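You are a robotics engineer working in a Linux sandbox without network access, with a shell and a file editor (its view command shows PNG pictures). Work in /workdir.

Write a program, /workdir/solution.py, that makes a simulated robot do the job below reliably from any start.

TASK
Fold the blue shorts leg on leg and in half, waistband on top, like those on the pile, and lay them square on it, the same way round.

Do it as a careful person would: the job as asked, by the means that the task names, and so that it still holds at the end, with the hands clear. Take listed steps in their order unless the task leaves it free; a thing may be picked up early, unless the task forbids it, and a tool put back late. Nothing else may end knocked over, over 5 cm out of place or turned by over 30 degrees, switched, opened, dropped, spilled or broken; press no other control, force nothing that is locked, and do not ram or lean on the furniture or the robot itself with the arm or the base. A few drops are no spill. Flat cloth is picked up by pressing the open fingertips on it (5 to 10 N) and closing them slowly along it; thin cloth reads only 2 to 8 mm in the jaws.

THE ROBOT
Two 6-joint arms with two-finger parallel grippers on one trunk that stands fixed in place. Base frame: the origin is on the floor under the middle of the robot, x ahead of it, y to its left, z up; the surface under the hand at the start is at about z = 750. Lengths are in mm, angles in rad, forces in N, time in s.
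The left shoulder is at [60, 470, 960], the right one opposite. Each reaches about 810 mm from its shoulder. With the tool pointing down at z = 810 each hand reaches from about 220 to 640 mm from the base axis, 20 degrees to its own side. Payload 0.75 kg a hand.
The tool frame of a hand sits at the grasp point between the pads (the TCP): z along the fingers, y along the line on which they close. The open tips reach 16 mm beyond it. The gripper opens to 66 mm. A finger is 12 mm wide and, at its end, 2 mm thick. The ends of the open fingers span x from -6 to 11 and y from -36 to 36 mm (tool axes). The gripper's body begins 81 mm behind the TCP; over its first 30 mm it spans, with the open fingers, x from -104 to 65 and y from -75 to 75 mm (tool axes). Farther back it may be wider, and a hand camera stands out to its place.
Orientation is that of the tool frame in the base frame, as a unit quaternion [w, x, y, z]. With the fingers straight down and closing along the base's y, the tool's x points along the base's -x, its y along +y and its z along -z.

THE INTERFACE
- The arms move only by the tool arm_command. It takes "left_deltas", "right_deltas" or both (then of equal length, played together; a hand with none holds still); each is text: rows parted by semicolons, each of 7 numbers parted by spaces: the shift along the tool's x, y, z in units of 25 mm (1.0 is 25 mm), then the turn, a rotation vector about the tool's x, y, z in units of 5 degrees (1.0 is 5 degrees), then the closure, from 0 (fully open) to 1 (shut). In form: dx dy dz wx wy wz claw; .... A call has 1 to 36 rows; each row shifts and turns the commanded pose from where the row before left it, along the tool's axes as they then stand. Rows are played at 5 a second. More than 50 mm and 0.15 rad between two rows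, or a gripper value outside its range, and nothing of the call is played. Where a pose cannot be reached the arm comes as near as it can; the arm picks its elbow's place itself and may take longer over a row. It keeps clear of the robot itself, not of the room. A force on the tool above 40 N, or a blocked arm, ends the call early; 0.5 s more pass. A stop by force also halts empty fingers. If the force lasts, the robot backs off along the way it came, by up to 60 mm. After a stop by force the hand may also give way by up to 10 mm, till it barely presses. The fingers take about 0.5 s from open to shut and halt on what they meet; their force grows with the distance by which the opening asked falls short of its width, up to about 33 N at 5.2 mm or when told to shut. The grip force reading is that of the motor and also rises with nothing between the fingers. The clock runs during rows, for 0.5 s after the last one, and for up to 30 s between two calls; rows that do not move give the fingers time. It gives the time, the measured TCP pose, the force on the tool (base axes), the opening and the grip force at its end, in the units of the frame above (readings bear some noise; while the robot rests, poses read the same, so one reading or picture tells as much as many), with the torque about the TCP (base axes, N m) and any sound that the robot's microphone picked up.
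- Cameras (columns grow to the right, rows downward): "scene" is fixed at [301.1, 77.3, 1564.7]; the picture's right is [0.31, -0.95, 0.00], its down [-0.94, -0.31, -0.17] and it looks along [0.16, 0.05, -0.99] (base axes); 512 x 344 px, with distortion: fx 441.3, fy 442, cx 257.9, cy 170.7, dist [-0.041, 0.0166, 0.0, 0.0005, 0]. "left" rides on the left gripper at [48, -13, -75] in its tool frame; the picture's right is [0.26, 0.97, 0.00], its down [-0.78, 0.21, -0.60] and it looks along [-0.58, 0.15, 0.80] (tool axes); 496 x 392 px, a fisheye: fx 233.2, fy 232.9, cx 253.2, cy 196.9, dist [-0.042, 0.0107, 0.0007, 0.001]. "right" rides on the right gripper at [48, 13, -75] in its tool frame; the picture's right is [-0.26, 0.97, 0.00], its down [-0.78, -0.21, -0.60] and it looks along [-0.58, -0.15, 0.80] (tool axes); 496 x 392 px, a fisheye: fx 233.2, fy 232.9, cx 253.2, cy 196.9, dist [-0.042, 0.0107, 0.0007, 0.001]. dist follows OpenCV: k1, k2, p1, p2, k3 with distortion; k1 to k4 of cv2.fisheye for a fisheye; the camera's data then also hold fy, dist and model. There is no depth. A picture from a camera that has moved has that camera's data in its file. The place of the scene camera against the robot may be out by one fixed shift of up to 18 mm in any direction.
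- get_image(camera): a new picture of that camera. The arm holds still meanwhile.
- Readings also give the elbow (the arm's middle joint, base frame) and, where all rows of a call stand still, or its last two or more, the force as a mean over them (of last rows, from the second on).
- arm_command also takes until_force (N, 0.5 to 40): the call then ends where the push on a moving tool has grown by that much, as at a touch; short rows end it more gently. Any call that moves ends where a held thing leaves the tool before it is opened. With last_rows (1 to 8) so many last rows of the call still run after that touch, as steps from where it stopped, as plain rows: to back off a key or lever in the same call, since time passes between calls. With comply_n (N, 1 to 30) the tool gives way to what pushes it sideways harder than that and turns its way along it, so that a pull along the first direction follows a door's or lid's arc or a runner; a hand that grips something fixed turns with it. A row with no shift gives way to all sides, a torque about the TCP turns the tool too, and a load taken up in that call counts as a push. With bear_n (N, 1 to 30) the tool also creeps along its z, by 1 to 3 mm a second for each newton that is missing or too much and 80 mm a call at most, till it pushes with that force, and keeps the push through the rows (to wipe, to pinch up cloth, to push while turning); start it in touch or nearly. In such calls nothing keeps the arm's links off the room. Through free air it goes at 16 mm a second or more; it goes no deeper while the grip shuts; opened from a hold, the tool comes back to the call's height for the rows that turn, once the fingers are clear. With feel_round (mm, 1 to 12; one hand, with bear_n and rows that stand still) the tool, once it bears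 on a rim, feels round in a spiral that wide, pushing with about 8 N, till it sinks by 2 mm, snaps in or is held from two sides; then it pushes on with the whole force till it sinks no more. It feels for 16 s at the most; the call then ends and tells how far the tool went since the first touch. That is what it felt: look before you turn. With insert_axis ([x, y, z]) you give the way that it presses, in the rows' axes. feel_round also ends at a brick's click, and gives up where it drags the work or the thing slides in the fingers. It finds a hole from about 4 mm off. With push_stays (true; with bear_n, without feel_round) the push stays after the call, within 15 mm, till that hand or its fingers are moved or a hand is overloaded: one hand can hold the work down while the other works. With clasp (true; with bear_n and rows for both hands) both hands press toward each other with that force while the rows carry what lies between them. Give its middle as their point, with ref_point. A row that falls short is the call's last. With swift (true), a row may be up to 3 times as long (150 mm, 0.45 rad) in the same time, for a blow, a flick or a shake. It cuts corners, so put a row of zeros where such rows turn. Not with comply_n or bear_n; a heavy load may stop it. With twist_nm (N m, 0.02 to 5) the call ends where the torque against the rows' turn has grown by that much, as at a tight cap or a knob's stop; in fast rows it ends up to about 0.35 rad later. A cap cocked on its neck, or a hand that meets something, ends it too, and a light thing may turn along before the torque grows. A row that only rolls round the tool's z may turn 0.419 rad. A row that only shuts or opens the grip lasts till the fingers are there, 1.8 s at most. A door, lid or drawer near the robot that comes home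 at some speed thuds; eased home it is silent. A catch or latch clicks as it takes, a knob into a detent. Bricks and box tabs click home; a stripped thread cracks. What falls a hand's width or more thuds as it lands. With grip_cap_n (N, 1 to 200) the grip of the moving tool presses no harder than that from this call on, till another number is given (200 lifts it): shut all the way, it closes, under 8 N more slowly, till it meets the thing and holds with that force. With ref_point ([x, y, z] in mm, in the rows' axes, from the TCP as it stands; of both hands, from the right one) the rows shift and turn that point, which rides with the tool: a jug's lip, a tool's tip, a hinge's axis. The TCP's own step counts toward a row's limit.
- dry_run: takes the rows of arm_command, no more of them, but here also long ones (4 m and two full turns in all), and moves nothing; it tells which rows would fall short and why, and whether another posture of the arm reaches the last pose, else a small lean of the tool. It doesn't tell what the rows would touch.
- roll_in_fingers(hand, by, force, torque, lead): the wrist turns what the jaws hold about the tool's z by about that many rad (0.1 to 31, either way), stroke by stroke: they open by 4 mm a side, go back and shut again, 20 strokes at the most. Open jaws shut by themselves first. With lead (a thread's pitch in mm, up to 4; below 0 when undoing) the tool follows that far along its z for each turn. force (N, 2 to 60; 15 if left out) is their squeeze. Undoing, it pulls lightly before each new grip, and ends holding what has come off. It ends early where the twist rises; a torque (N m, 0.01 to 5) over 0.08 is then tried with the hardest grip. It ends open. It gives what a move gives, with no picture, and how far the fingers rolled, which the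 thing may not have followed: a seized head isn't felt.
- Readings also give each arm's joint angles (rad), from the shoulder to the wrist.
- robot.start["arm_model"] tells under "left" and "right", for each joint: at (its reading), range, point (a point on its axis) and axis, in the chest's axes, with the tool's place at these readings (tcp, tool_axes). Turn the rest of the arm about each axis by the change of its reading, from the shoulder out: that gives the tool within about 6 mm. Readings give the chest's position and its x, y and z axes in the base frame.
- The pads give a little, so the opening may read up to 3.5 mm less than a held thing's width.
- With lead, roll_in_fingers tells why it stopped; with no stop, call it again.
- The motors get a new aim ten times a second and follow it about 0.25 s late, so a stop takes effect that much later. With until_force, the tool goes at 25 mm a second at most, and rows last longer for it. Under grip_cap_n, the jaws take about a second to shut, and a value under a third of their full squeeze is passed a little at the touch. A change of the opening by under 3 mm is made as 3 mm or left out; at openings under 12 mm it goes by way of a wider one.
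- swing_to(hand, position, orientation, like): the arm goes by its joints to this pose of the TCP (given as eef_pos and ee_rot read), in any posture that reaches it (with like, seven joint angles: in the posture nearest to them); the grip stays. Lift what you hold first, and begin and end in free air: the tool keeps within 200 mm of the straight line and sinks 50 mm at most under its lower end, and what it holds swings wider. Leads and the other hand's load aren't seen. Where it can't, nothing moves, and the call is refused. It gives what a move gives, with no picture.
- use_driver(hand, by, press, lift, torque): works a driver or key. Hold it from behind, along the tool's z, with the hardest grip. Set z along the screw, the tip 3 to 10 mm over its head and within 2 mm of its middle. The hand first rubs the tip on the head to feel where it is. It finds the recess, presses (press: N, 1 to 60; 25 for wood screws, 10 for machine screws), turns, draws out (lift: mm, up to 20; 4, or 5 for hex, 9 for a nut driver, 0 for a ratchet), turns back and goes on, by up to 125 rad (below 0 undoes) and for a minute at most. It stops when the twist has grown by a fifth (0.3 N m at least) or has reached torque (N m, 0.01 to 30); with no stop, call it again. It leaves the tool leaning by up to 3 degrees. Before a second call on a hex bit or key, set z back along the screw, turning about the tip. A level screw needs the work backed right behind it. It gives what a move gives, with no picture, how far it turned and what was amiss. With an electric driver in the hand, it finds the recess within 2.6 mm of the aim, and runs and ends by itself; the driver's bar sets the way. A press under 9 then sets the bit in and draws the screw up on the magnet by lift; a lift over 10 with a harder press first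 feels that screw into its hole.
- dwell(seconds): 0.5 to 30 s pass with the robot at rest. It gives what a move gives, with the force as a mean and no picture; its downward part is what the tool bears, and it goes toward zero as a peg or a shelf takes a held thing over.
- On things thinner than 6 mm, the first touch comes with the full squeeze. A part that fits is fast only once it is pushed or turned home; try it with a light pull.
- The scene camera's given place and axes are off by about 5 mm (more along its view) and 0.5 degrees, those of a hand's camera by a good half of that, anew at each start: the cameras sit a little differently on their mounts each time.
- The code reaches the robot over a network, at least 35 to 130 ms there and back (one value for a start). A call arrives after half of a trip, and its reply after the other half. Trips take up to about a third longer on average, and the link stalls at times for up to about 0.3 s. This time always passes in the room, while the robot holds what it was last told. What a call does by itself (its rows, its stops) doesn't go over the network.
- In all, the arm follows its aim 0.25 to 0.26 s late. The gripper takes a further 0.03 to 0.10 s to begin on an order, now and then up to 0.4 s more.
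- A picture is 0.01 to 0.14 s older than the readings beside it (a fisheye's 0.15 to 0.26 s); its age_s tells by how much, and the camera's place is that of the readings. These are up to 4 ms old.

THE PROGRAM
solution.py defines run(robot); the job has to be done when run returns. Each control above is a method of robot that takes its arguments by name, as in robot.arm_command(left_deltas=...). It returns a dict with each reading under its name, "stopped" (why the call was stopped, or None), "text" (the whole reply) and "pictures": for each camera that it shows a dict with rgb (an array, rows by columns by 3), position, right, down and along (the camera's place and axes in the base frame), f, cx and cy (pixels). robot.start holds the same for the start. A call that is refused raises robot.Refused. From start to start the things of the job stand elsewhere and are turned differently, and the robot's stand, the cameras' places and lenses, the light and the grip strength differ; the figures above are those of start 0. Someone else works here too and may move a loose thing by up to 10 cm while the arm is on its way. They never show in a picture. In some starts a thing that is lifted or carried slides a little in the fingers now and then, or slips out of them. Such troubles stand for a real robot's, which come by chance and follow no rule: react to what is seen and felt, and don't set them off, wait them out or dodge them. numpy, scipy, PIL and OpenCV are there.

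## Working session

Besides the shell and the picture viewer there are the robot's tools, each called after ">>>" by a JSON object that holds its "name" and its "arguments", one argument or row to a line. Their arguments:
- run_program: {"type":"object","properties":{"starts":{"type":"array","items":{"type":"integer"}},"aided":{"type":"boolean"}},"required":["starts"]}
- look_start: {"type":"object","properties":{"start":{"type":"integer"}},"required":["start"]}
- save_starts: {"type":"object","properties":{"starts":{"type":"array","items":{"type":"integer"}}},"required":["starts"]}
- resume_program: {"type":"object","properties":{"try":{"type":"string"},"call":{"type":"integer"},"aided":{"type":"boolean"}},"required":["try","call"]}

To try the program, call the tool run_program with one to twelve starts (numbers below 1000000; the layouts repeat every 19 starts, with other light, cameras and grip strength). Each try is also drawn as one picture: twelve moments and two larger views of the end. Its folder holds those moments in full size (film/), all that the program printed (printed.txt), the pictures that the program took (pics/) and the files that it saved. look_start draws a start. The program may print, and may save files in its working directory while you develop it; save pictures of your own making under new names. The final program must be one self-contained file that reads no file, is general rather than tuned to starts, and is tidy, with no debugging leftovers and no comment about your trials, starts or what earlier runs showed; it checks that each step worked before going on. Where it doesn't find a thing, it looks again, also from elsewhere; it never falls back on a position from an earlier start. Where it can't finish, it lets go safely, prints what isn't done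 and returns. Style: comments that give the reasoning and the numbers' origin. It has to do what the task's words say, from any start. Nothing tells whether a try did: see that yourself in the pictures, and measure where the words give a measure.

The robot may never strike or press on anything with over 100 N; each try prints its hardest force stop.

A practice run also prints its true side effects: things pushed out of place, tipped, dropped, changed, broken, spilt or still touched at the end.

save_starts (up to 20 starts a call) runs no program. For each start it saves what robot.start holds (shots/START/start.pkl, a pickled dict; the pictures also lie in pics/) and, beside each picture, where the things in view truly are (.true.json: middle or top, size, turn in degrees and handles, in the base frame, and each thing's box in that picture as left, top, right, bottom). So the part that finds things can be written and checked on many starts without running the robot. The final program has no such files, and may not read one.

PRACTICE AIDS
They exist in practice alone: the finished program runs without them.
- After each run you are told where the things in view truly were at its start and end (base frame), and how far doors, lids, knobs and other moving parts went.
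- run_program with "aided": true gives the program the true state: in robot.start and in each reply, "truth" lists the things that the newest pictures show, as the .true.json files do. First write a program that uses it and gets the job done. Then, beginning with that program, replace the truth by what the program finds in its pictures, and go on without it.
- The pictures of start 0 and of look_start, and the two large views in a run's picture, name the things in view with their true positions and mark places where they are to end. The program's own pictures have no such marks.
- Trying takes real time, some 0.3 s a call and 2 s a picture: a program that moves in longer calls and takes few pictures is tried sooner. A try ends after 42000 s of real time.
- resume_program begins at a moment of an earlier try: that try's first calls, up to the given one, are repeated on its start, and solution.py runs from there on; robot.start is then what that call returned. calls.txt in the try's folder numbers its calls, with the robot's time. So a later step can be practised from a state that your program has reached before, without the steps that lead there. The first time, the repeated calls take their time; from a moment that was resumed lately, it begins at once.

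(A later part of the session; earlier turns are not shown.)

View /workdir/work/all0.png

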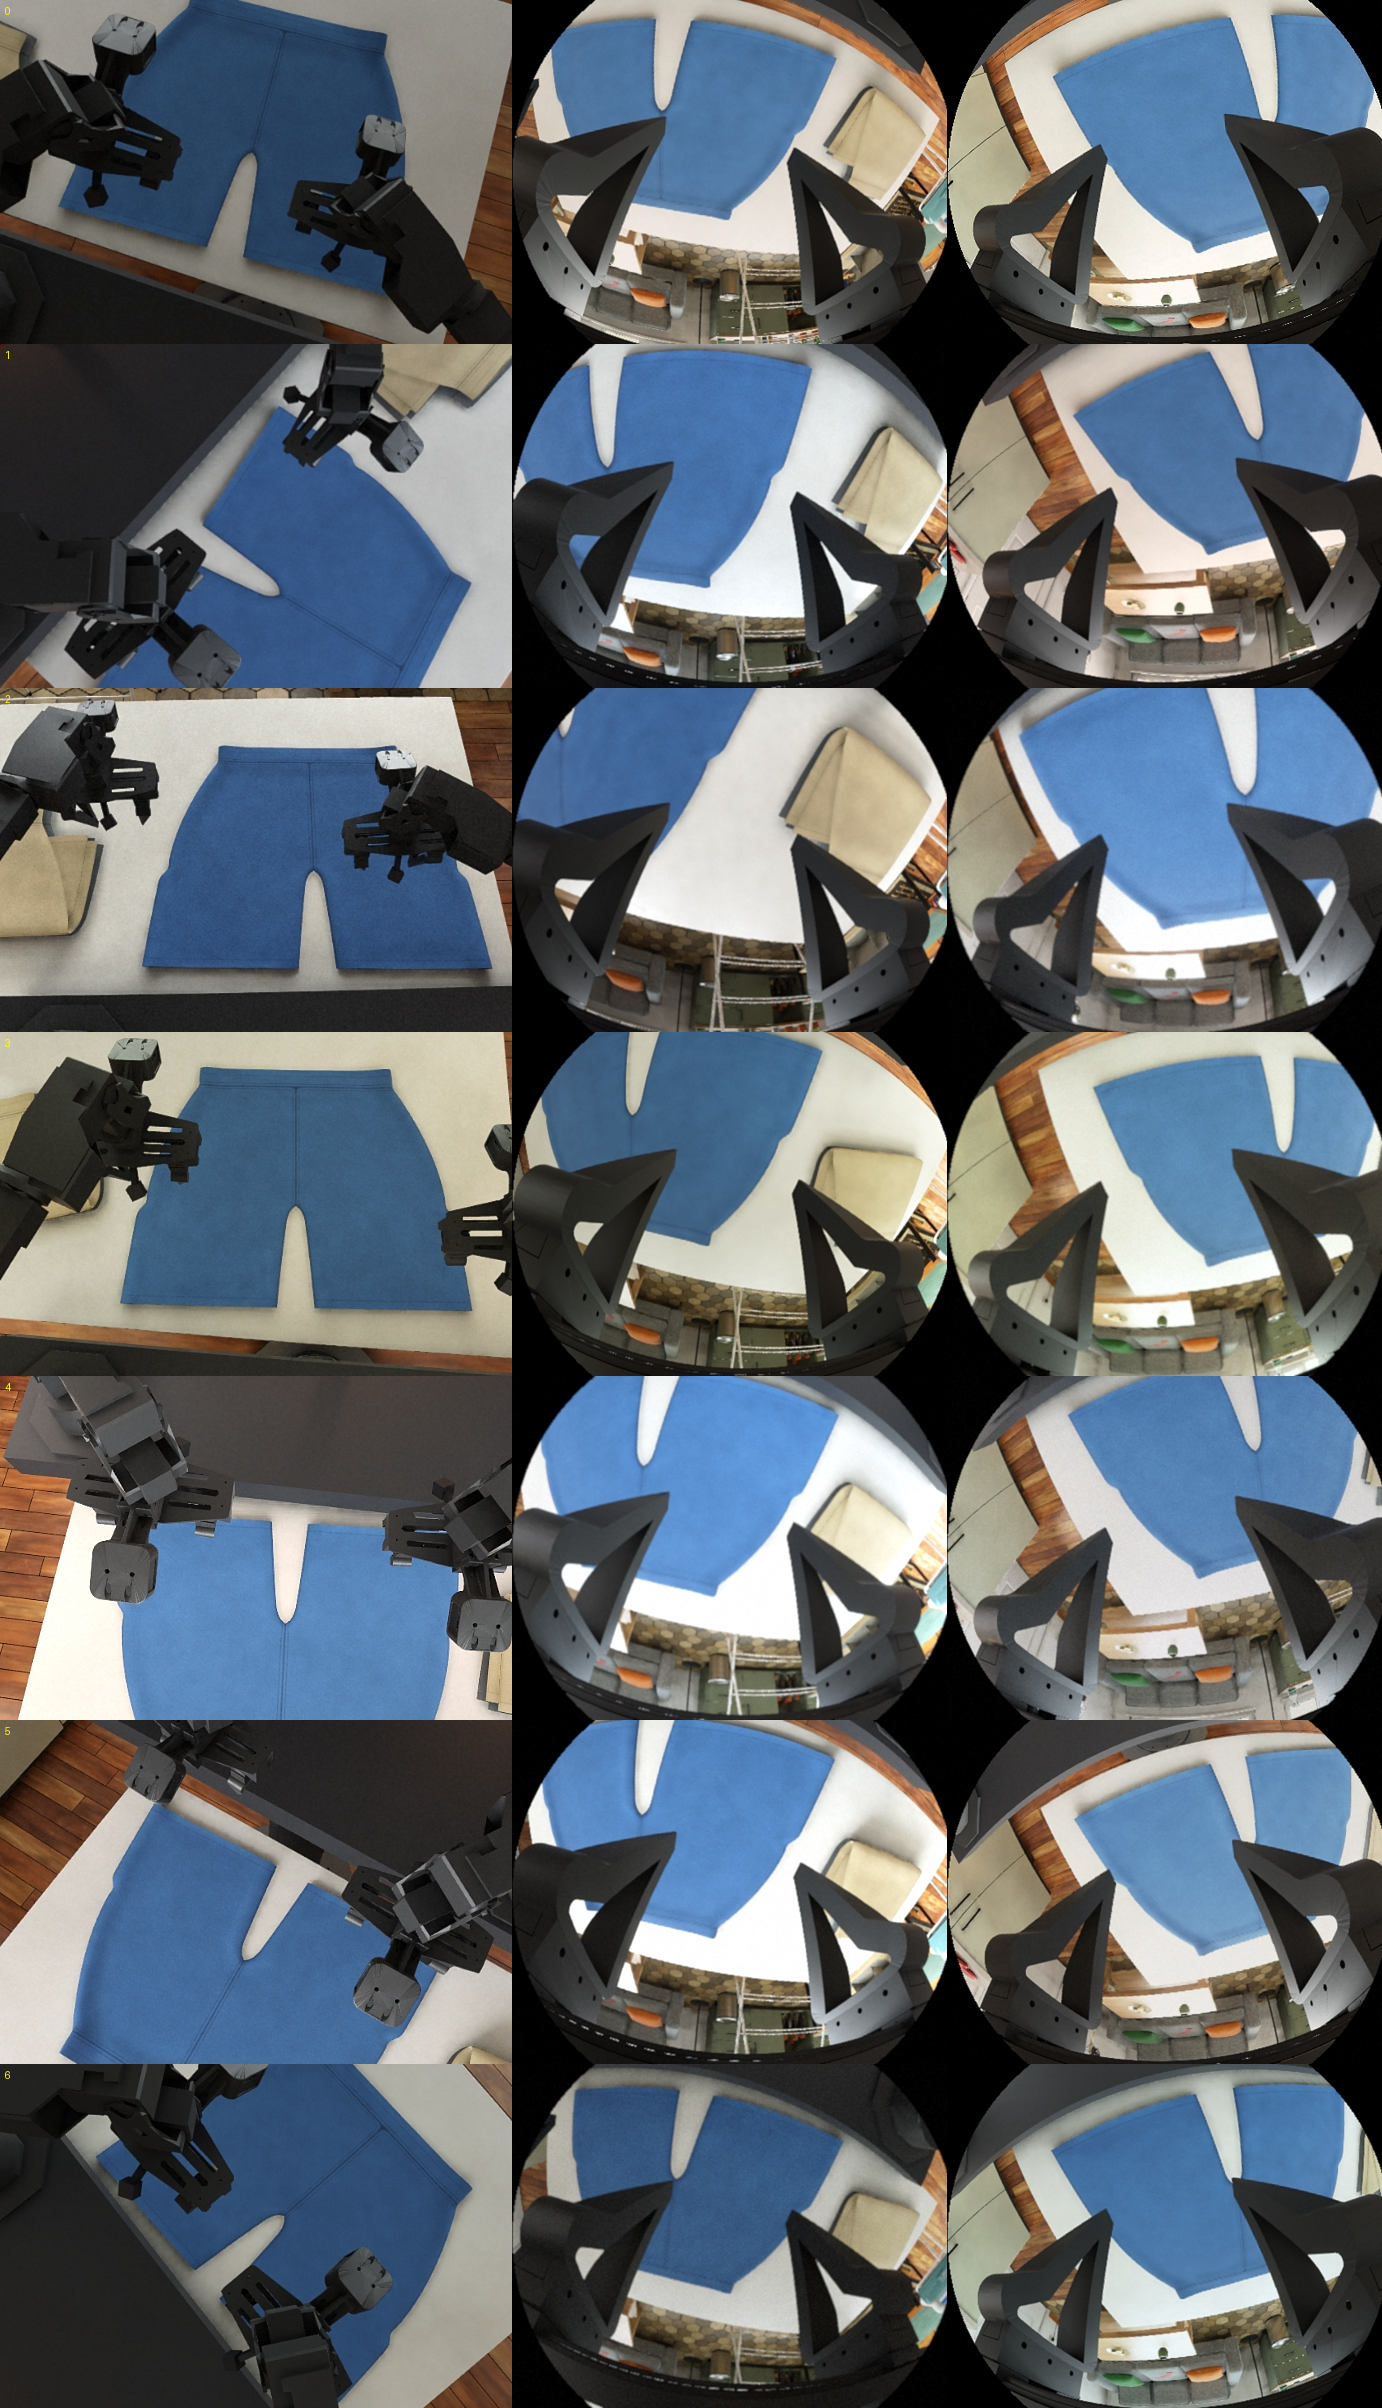

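View /workdir/work/all1.png

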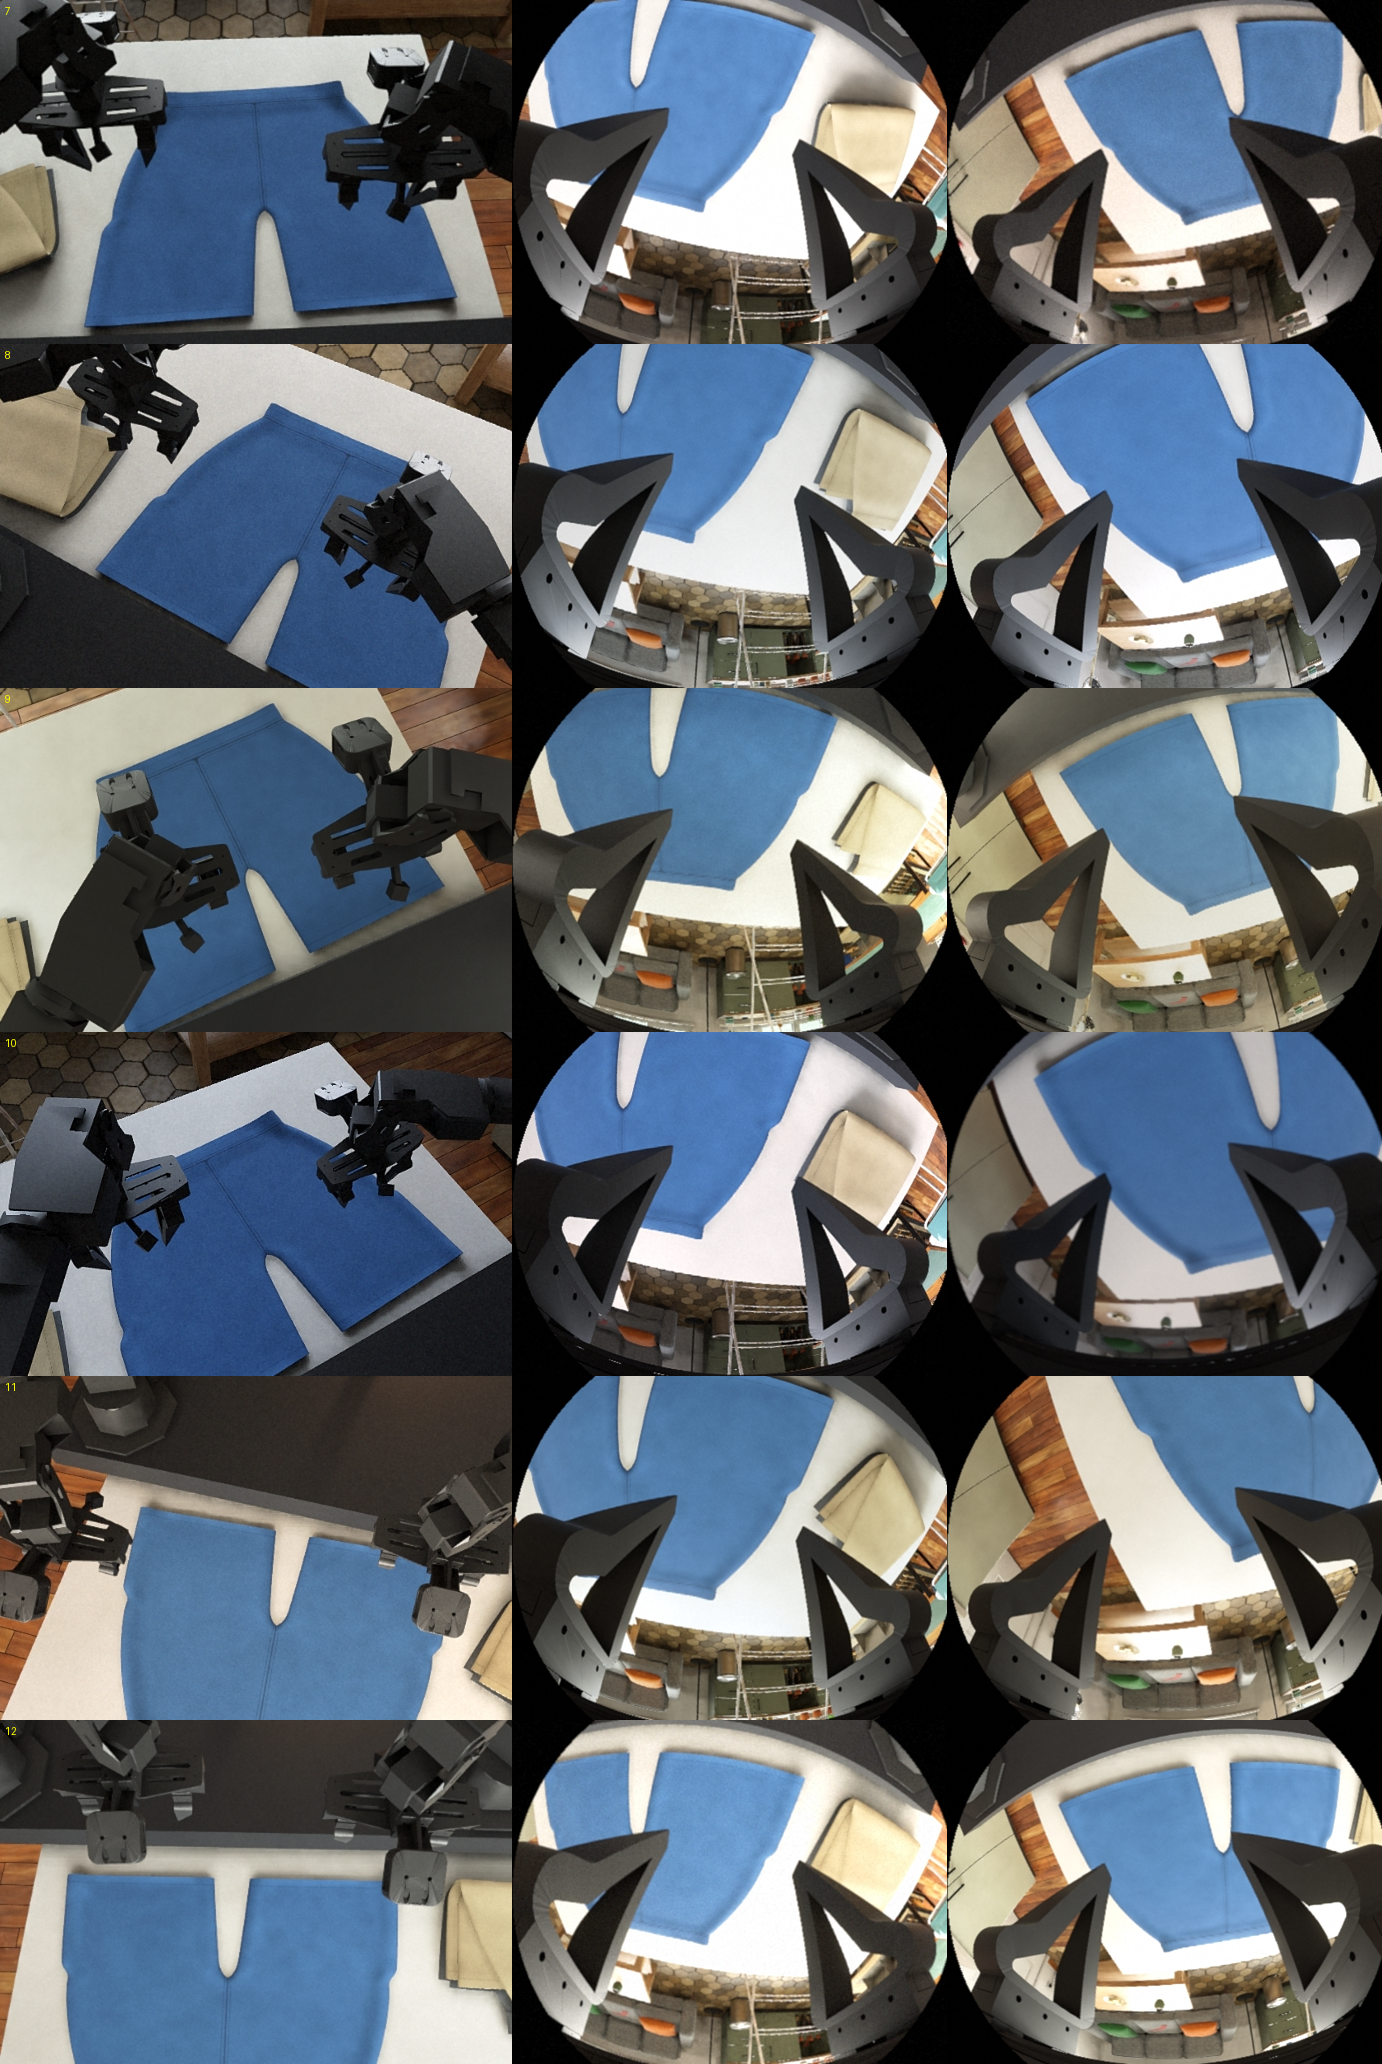

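View /workdir/work/all2.png

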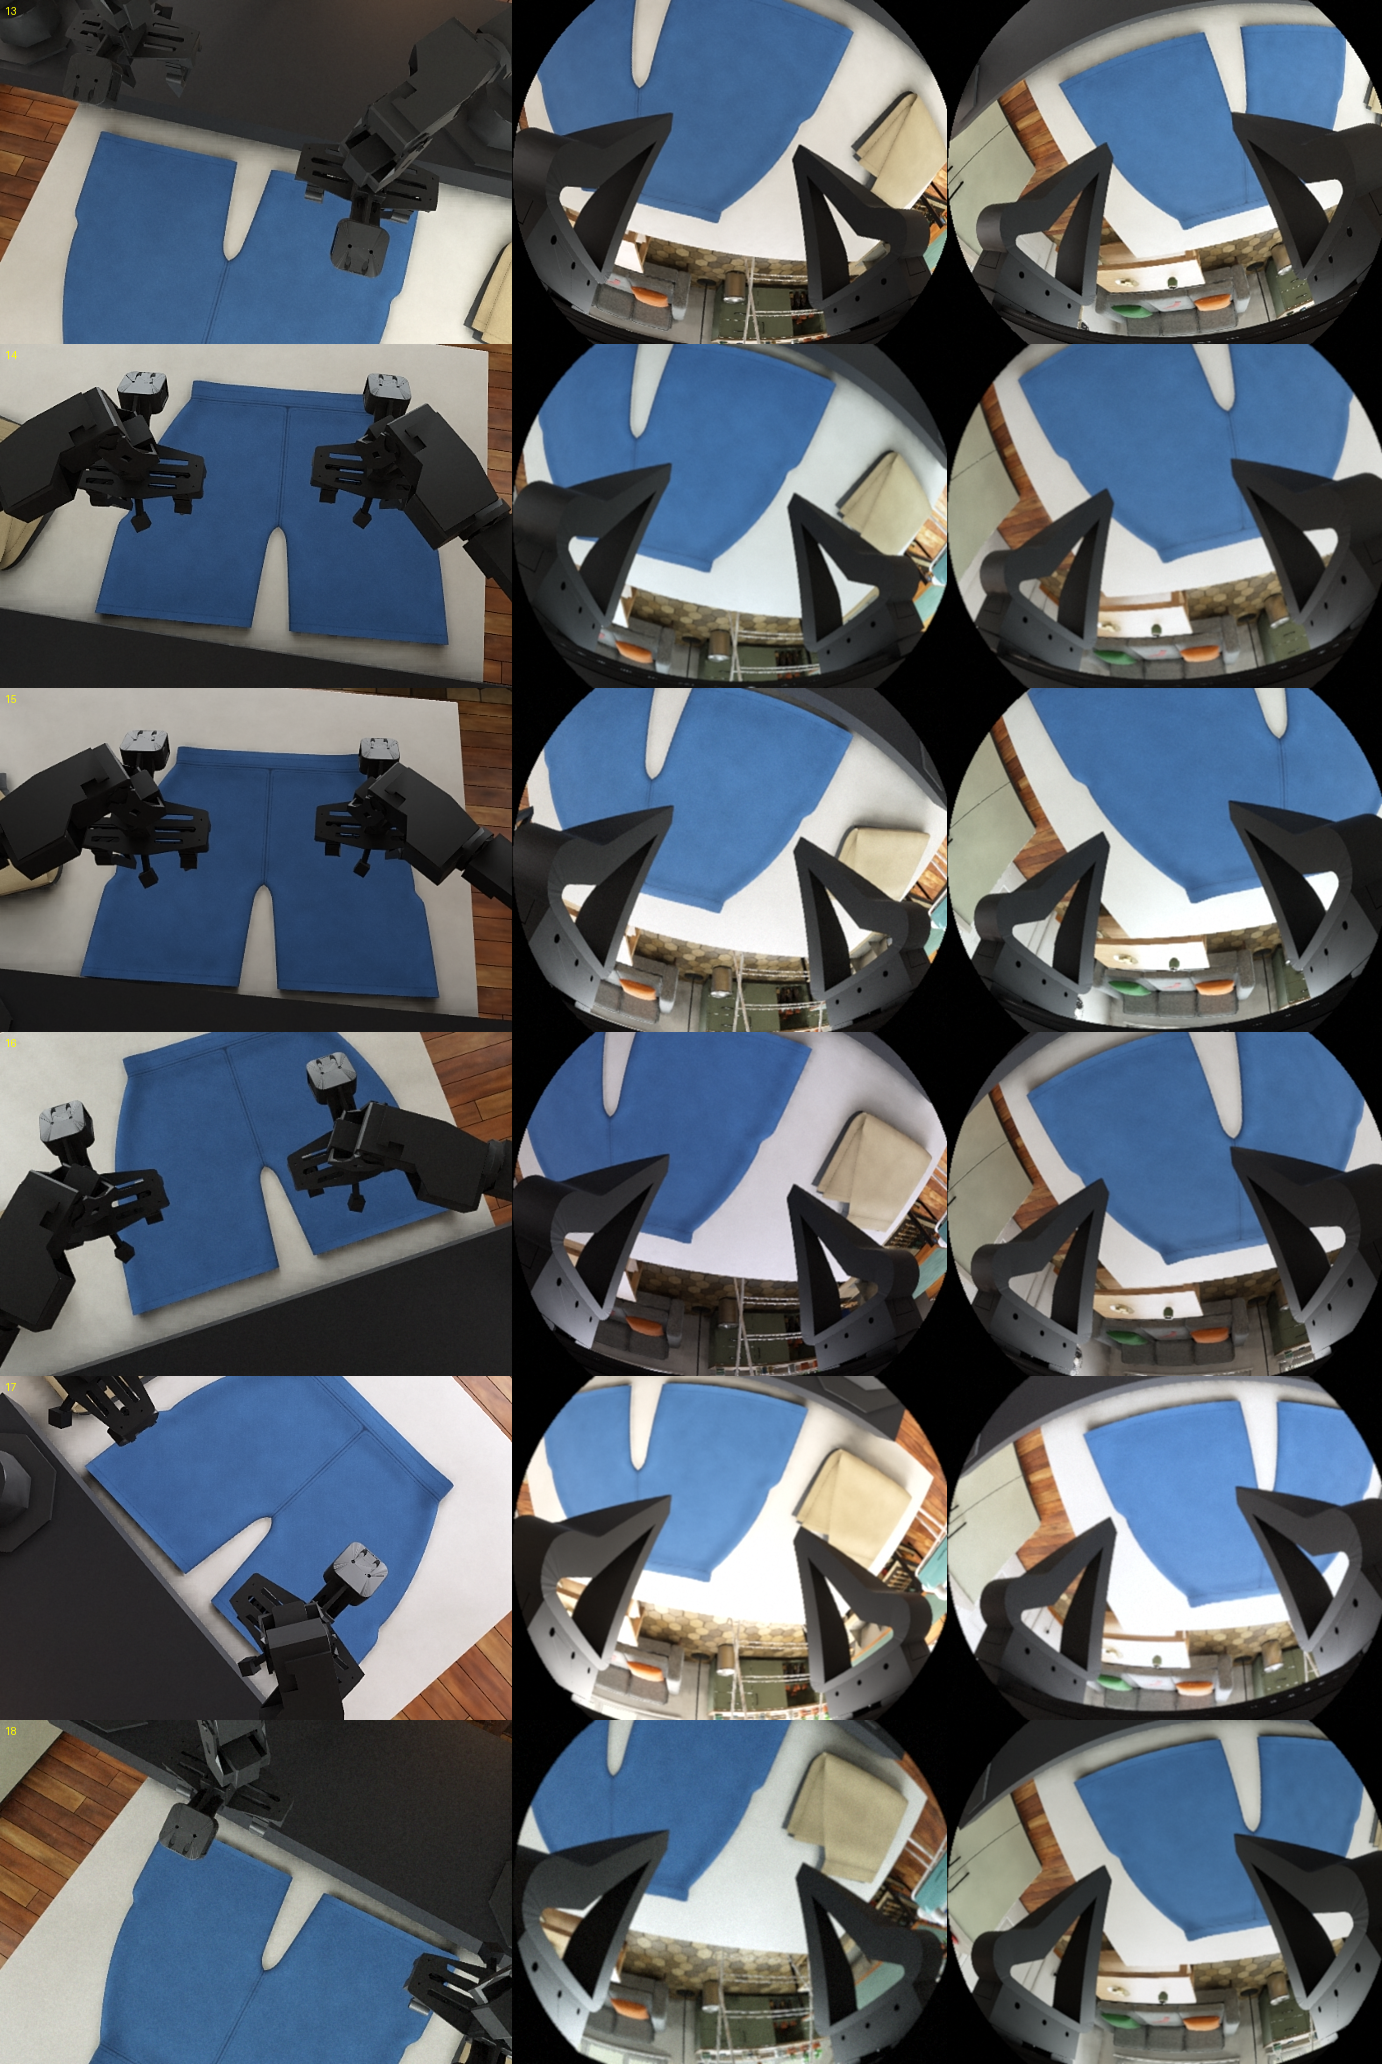

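```bash
cd /workdir; python3 -c "
import json,glob
for s in range(19):
    seen={}
    for f in glob.glob(f'shots/{s}/pics/*.true.json'):
        for t in json.load(open(f))['things']: seen[t['name']]=t
    print(s,[(n[:12],t['centre'],t.get('yaw'),t.get('size')) for n,t in seen.items()])
"; python3 -c "import cv2,scipy,numpy;print(cv2.__version__,scipy.__version__,numpy.__version__)"; python3 -c "import matplotlib"; python3 -c "import mujoco"; which gcc g++
```

```text
0 [('blue shorts', [498.0, 135.0, 753.0], None, None)]
1 [('blue shorts', [494.0, -110.0, 753.0], None, None), ('folded beige', [375.0, 459.0, 774.0], -92.0, [317.0, 278.0, 16.0]), ('folded grey ', [367.0, 448.0, 758.0], -94.0, [317.0, 278.0, 16.0])]
2 [('blue shorts', [462.0, 64.0, 753.0], None, None), ('folded beige', [424.0, 645.0, 774.0], -88.0, [317.0, 278.0, 16.0]), ('folded grey ', [417.0, 631.0, 758.0], -91.0, [317.0, 278.0, 16.0])]
3 [('blue shorts', [498.0, 135.0, 753.0], None, None), ('folded beige', [504.0, 669.0, 774.0], -72.0, [317.0, 278.0, 16.0]), ('folded grey ', [497.0, 667.0, 758.0], -74.0, [317.0, 278.0, 16.0])]
4 [('blue shorts', [448.0, -65.0, 753.0], None, None)]
5 [('blue shorts', [484.0, 105.0, 753.0], None, None)]
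6 [('blue shorts', [448.0, 85.0, 753.0], None, None)]
7 [('blue shorts', [452.0, 56.0, 753.0], None, None)]
8 [('blue shorts', [431.0, 17.0, 753.0], None, None)]
9 [('blue shorts', [436.0, 56.0, 753.0], None, None)]
10 [('blue shorts', [448.0, 85.0, 753.0], None, None), ('folded beige', [427.0, 616.0, 774.0], -90.0, [317.0, 278.0, 16.0]), ('folded grey ', [419.0, 603.0, 758.0], -92.0, [317.0, 278.0, 16.0])]
11 [('blue shorts', [448.0, -65.0, 753.0], None, None), ('folded beige', [400.0, 443.0, 774.0], -109.0, [317.0, 278.0, 16.0]), ('folded grey ', [400.0, 445.0, 758.0], -111.0, [317.0, 278.0, 16.0])]
12 [('blue shorts', [471.0, -11.0, 753.0], None, None)]
13 [('blue shorts', [459.0, 52.0, 753.0], None, None)]
14 [('blue shorts', [449.0, -97.0, 753.0], None, None)]
15 [('blue shorts', [432.0, 2.0, 753.0], None, None)]
16 [('blue shorts', [469.0, -14.0, 753.0], None, None), ('folded beige', [421.0, 560.0, 774.0], -86.0, [317.0, 278.0, 16.0])]
17 [('blue shorts', [448.0, 135.0, 753.0], None, None)]
18 [('blue shorts', [448.0, 85.0, 753.0], None, None), ('folded beige', [370.0, 603.0, 774.0], -83.0, [317.0, 278.0, 16.0]), ('folded grey ', [365.0, 593.0, 758.0], -85.0, [317.0, 278.0, 16.0])]
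4.12.0 1.16.1 2.3.5Traceback (most recent call last):
  File "<string>", line 1, in <module>
    import matplotlib
ModuleNotFoundError: No module named 'matplotlib'
which: no gcc in (/usr/local/sbin:/usr/local/bin:/usr/sbin:/usr/bin:/sbin:/bin)
which: no g++ in (/usr/local/sbin:/usr/local/bin:/usr/sbin:/usr/bin:/sbin:/bin)
```

```bash
cd /workdir; cat > work/geo.py <<'EOF'
import numpy as np, cv2, json, pickle
def project(p, P):
    P=np.asarray(P,float); d=P-np.asarray(p['position'])
    x=d@np.asarray(p['right']); y=d@np.asarray(p['down']); z=d@np.asarray(p['along'])
    k=p['dist']
    if p['model']=='fisheye':
        r=np.hypot(x,y); th=np.arctan2(r,z); t2=th*th
        td=th*(1+t2*(k[0]+t2*(k[1]+t2*(k[2]+t2*k[3]))))
        s=td/np.maximum(r,1e-9); u,v=x*s,y*s; ok=th<1.4
    else:
        zz=np.maximum(z,1e-6); a,b=x/zz,y/zz; r2=a*a+b*b
        g=1+r2*(k[0]+r2*(k[1]+r2*k[4]))
        u=a*g+2*k[2]*a*b+k[3]*(r2+2*a*a); v=b*g+k[2]*(r2+2*b*b)+2*k[3]*a*b; ok=(z>0)&(r2<1.5)
    return p['cx']+p['f']*u, p['cy']+p['fy']*v, ok
def top(p, z, xr=(100,900), yr=(-550,900), res=2.0):
    xs=np.arange(xr[1],xr[0],-res); ys=np.arange(yr[1],yr[0],-res)
    X,Y=np.meshgrid(xs,ys,indexing='ij')
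    u,v,ok=project(p,np.stack([X,Y,np.full_like(X,z)],-1))
    u=np.where(ok,u,-10); 
    return cv2.remap(np.ascontiguousarray(p['rgb']),u.astype('f4'),v.astype('f4'),cv2.INTER_CUBIC)
def load(png):
    p=json.load(open(png[:-4]+'.json')); p['rgb']=cv2.imread(png)[:,:,::-1].copy(); return p
EOF
cd work; python3 -c "
from geo import *
ims=[]
for s,c in [(2,'left'),(8,'scene'),(18,'left'),(2,'scene')]:
    p=load(f'../shots/{s}/pics/000_{c}.png'); ims.append(top(p,775,(150,650),(300,900),1.0))
cv2.imwrite('v.png',np.vstack([np.hstack(ims[:2]),np.hstack(ims[2:])])[:,:,::-1])
"
```

```text
(no output)
```

View /workdir/work/v.png

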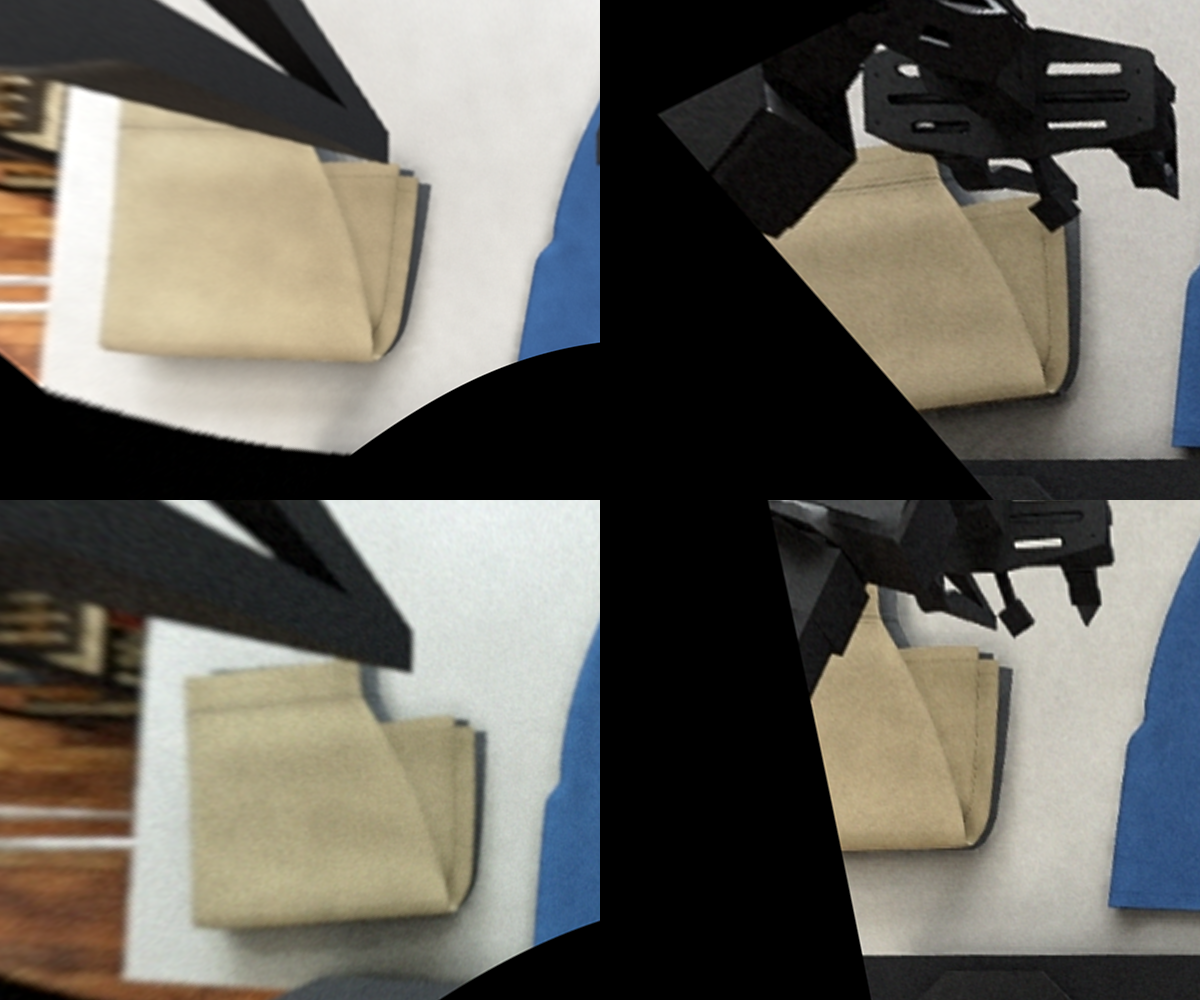

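View /workdir/runs/002_start1/pics/000_left.png

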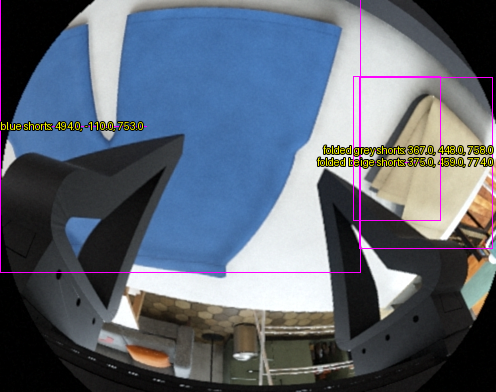

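```bash
cd /workdir; cat > work/lib0.py <<'EOF'
import numpy as np, cv2, time, pickle
from scipy.spatial.transform import Rotation as Rot
np.set_printoptions(precision=1, suppress=True, linewidth=200)
SH={'left':np.array([60.,470,960]),'right':np.array([60.,-470,960])}
def qR(q): return Rot.from_quat([q[1],q[2],q[3],q[0]]).as_matrix()
def rv(v): return Rot.from_rotvec(v).as_matrix()
DOWN=np.diag([-1.,1,-1])
def orient(yaw=0., lean=0., lean_dir=0.):
    """yaw deg about vertical; then tips lean by lean deg toward lean_dir deg"""
    a=np.radians(lean_dir)
    return rv(np.radians(lean)*np.array([np.sin(a),-np.cos(a),0]))@rv([0,0,np.radians(yaw)])@DOWN
class Bot:
    def __init__(s,robot):
        s.r=robot; s.last=robot.start; s.cmd={}; s.claw={}; s.t0=time.time(); s.log=[]
        for h in SH:
            s.cmd[h]=s.meas(h); s.claw[h]=0. if s.last[h+'_finger_gap']>30 else 1.
    def meas(s,h): return np.array(s.last[h+'_eef_pos'],float), qR(s.last[h+'_ee_rot'])
    def show(s,tag,hands=('left','right')):
        for h in hands:
            p,R=s.meas(h); c,C=s.cmd[h]
            print(f"{tag} t={s.last['t']:.1f} real={time.time()-s.t0:.0f} {h} p={p} err={p-c} rot={np.degrees(Rot.from_matrix(R@C.T).as_rotvec())} F={np.array(s.last[h+'_ft_force'])} gap={s.last[h+'_finger_gap']} gf={s.last[h+'_finger_force']} stop={s.last['stopped']}")
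    def play(s,paths,**kw):
        n=len(next(iter(paths.values())))
        for i in range(0,n,36):
            args={}
            for h,path in paths.items():
                p,R=s.cmd[h]; rows=[]
                for q,Q,c in path[i:i+36]:
                    d=R.T@(q-p)/25; w=np.degrees(Rot.from_matrix(R.T@Q).as_rotvec())/5
                    rows.append(' '.join(f'{v:.4f}' for v in (*d,*w,c))); p,R=q,Q; s.claw[h]=c
                s.cmd[h]=(p,R); args[h+'_deltas']='; '.join(rows)
            s.last=s.r.arm_command(**args,**kw)
            if s.last['stopped']: break
        return s.last
    def move(s,step=40.,turn=0.13,hold=0,kw={},**goals):
        n=1
        for h,g in goals.items():
            p,R=s.cmd[h]; Q=R if g[1] is None else g[1]
            n=max(n,int(np.ceil(np.linalg.norm(np.asarray(g[0])-p)/step)),int(np.ceil(Rot.from_matrix(R.T@Q).magnitude()/turn)))
        paths={}
        for h,g in goals.items():
            p,R=s.cmd[h]; Q=R if g[1] is None else g[1]; w=Rot.from_matrix(R.T@Q).as_rotvec(); c=s.claw[h]; c1=g[2] if len(g)>2 else c
            paths[h]=[(p+(np.asarray(g[0],float)-p)*k/n,R@rv(w*k/n),c+(c1-c)*k/n) for k in range(1,n+1)]
            paths[h]+=[paths[h][-1]]*hold
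        return s.play(paths,**kw)
    def pic(s,cam):
        r=s.r.get_image(camera=cam); s.lastpic=r; return r['pictures'][cam]
EOF
cat > work/e1.py <<'EOF'
def run(robot):
    b=Bot(robot); print(robot.start.get('truth')); print([a for a in dir(robot) if not a.startswith('__')])
    b.show('start')
    for k in range(2):
        b.move(left=(b.cmd['left'][0],None),hold=2); b.show('still',['left'])
    print(b.last['text'], b.last.keys(), b.last['pictures'].keys())
    b.move(left=([330,560,1050],orient(0,-20,0)),right=([330,-400,1050],orient())); b.show('look')
    b.pic('left'); b.pic('scene'); print(b.lastpic['text'], b.lastpic.get('truth'))
    b.move(left=(b.cmd['left'][0],None),hold=2); b.show('still',['left'])
    b.move(left=([300,270,820],orient())); b.show('over',['left'])
    b.move(left=([300,270,790],orient()),hold=2); b.show('over',['left'])
    b.pic('left')
    b.move(left=([300,270,790],orient(),0),hold=10,kw=dict(bear_n=7)); b.show('bear',['left']); print(b.last['text'])
    b.move(left=([300,270,790],orient(),0),hold=2); b.show('still',['left'])
    p,R=b.cmd['left']
    b.play({'left':[(p,R,0)]*3+[(p,R,k/10) for k in range(1,11)]+[(p,R,1)]*2},bear_n=7); b.show('pinch',['left']); print(b.last['text'])
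    b.pic('left')
    b.move(left=([300,270,900],orient())); b.show('lift',['left'])
    b.pic('left'); b.pic('scene')
    b.move(left=([300,200,1000],orient())); b.show('lift',['left'])
    b.pic('scene'); b.pic('right'); print(b.lastpic.get('truth'))
EOF
cat work/lib0.py work/e1.py > solution.py
```

```text
(no output)
```

>>> {"name": "run_program", "arguments": {
  "starts": [8],
  "aided": true
}}

```text
start 8: the program ran to its end; ended at 22 s after 19 calls; force stops 0; side effects: shorts is still touched; picture: runs/003_start8/film.png
truly, at the start (base frame, mm): blue shorts middle [431.0, 17.0, 753.0], its own corners (two of the hem, then the upper outer ends) [[192.0, -299.0, 756.0], [194.0, 335.0, 756.0], [673.0, 215.0, 756.0], [671.0, -179.0, 760.0]], the middle of its top edge [673.0, 16.0, 753.0], 100% lying open
truly, at the end (base frame, mm): blue shorts middle [404.0, 40.0, 791.0], its own corners (two of the hem, then the upper outer ends) [[198.0, -290.0, 753.0], [228.0, 239.0, 880.0], [576.0, 273.0, 757.0], [653.0, -114.0, 759.0]], the middle of its top edge [626.0, 80.0, 753.0], 79% lying open; folded beige shorts middle [365.0, 584.0, 774.0], turned -82.0 degrees
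truly, parts that move: iron heat dial turns from 0 (shut) to 270 (open) degrees: 0 at the start, 0 to 0 on the way, 0 at the end
es: [0.693, 0.342, 0.0, 2.238, 0.0, 0.545, 0.693]
left_elbow: [181.0, 370.0, 1223.0]
right_eef_pos: [330.1, -399.5, 1048.7]
right_ee_rot: [0.0, -0.001, 1.0, 0.005]
right_ft_force: [5.4, 2.1, 1.4]
right_mean force: [5.01, 2.35, 1.67]
right_ft_torque: [-0.05, -0.13, -0.08]
right_finger_gap: 66.0
right_finger_force: 0.0
right_joint angles: [0.248, -0.264, 0.0, 1.89, 0.01, 1.513, 0.244]
right_elbow: [40.0, -474.9, 1265.0]
left joints allow a turn about the tool's z of: [3.665, -2.269]
chest position: [-0.2, -0.1, 960.0]
chest axes: [[1.0, 0.0, 0.0003], [0.0, 1.0, 0.0001], [-0.0003, -0.0001, 1.0]]
still t=14.3 real=189 left p=[306.2 265.3 768.9] err=[  6.2  -4.7 -21.1] rot=[-0.6 -0.8  0. ] F=[-1.9  2.6 22.4] gap=66.0 gf=0.0 stop=None
pinch t=19.1 real=459 left p=[307.1 264.  768.9] err=[  7.1  -6.  -21.1] rot=[-1.  -1.1  0.1] F=[-0.1  1.3 10.3] gap=4.1 gf=29.3 stop=None
t: 19.1
left_eef_pos: [307.1, 264.0, 768.9]
left_ee_rot: [0.01, -0.001, 1.0, -0.009]
left_ft_force: [-0.1, 1.3, 10.3]
left_mean force: [-0.11, 0.65, 10.02]
left_ft_torque: [0.11, 0.1, -0.03]
left_finger_gap: 4.1
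left_finger_force: 29.3
left_joint angles: [0.695, 0.344, 0.0, 2.238, 0.003, 0.536, 0.693]
left_elbow: [180.9, 369.1, 1222.0]
right_eef_pos: [329.6, -399.7, 1048.6]
right_ee_rot: [-0.001, -0.001, 1.0, 0.005]
right_ft_force: [3.8, 2.0, 0.9]
right_mean force: [4.05, 1.86, 1.05]
right_ft_torque: [-0.03, -0.04, -0.07]
right_finger_gap: 66.0
right_finger_force: 0.0
right_joint angles: [0.246, -0.265, 0.0, 1.892, 0.01, 1.515, 0.244]
right_elbow: [40.0, -474.9, 1265.0]
left joints allow a turn about the tool's z of: [3.665, -2.269]
chest position: [-0.1, -0.1, 960.0]
chest axes: [[1.0, 0.0, 0.0001], [0.0, 1.0, 0.0001], [-0.0001, -0.0001, 1.0]]
lift t=20.4 real=529 left p=[299.  269.8 865.7] err=[ -1.   -0.2 -34.3] rot=[ 0.2  0.5 -0. ] F=[-0.7 -0.5 -5.6] gap=4.0 gf=28.6 stop=None
lift t=22.0 real=606 left p=[300.8 203.2 968.2] err=[  0.8   3.2 -31.8] rot=[0.2 0.1 0.2] F=[-3.   5.4 -3.7] gap=4.0 gf=29.3 stop=None
[{'name': 'blue shorts', 'centre': [404.0, 40.0, 791.0], 'corners': [[576.0, 273.0, 757.0], [217.0, 245.0, 952.0], [198.0, -290.0, 753.0], [653.0, -114.0, 759.0]], 'top_z': 967.0, 'own_corners': [[198.0, -290.0, 753.0], [228.0, 240.0, 880.0], [576.0, 273.0, 757.0], [653.0, -114.0, 759.0]], 'lies_open': 0.79, 'neck': [626.0, 80.0, 753.0]}, {'name': 'folded beige shorts', 'centre': [365.0, 584.0, 774.0], 'size': [317.0, 278.0, 16.0], 'yaw': -82.0, 'tilt': 0, 'foot_top_z': [766.0, 782.0]}]
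```

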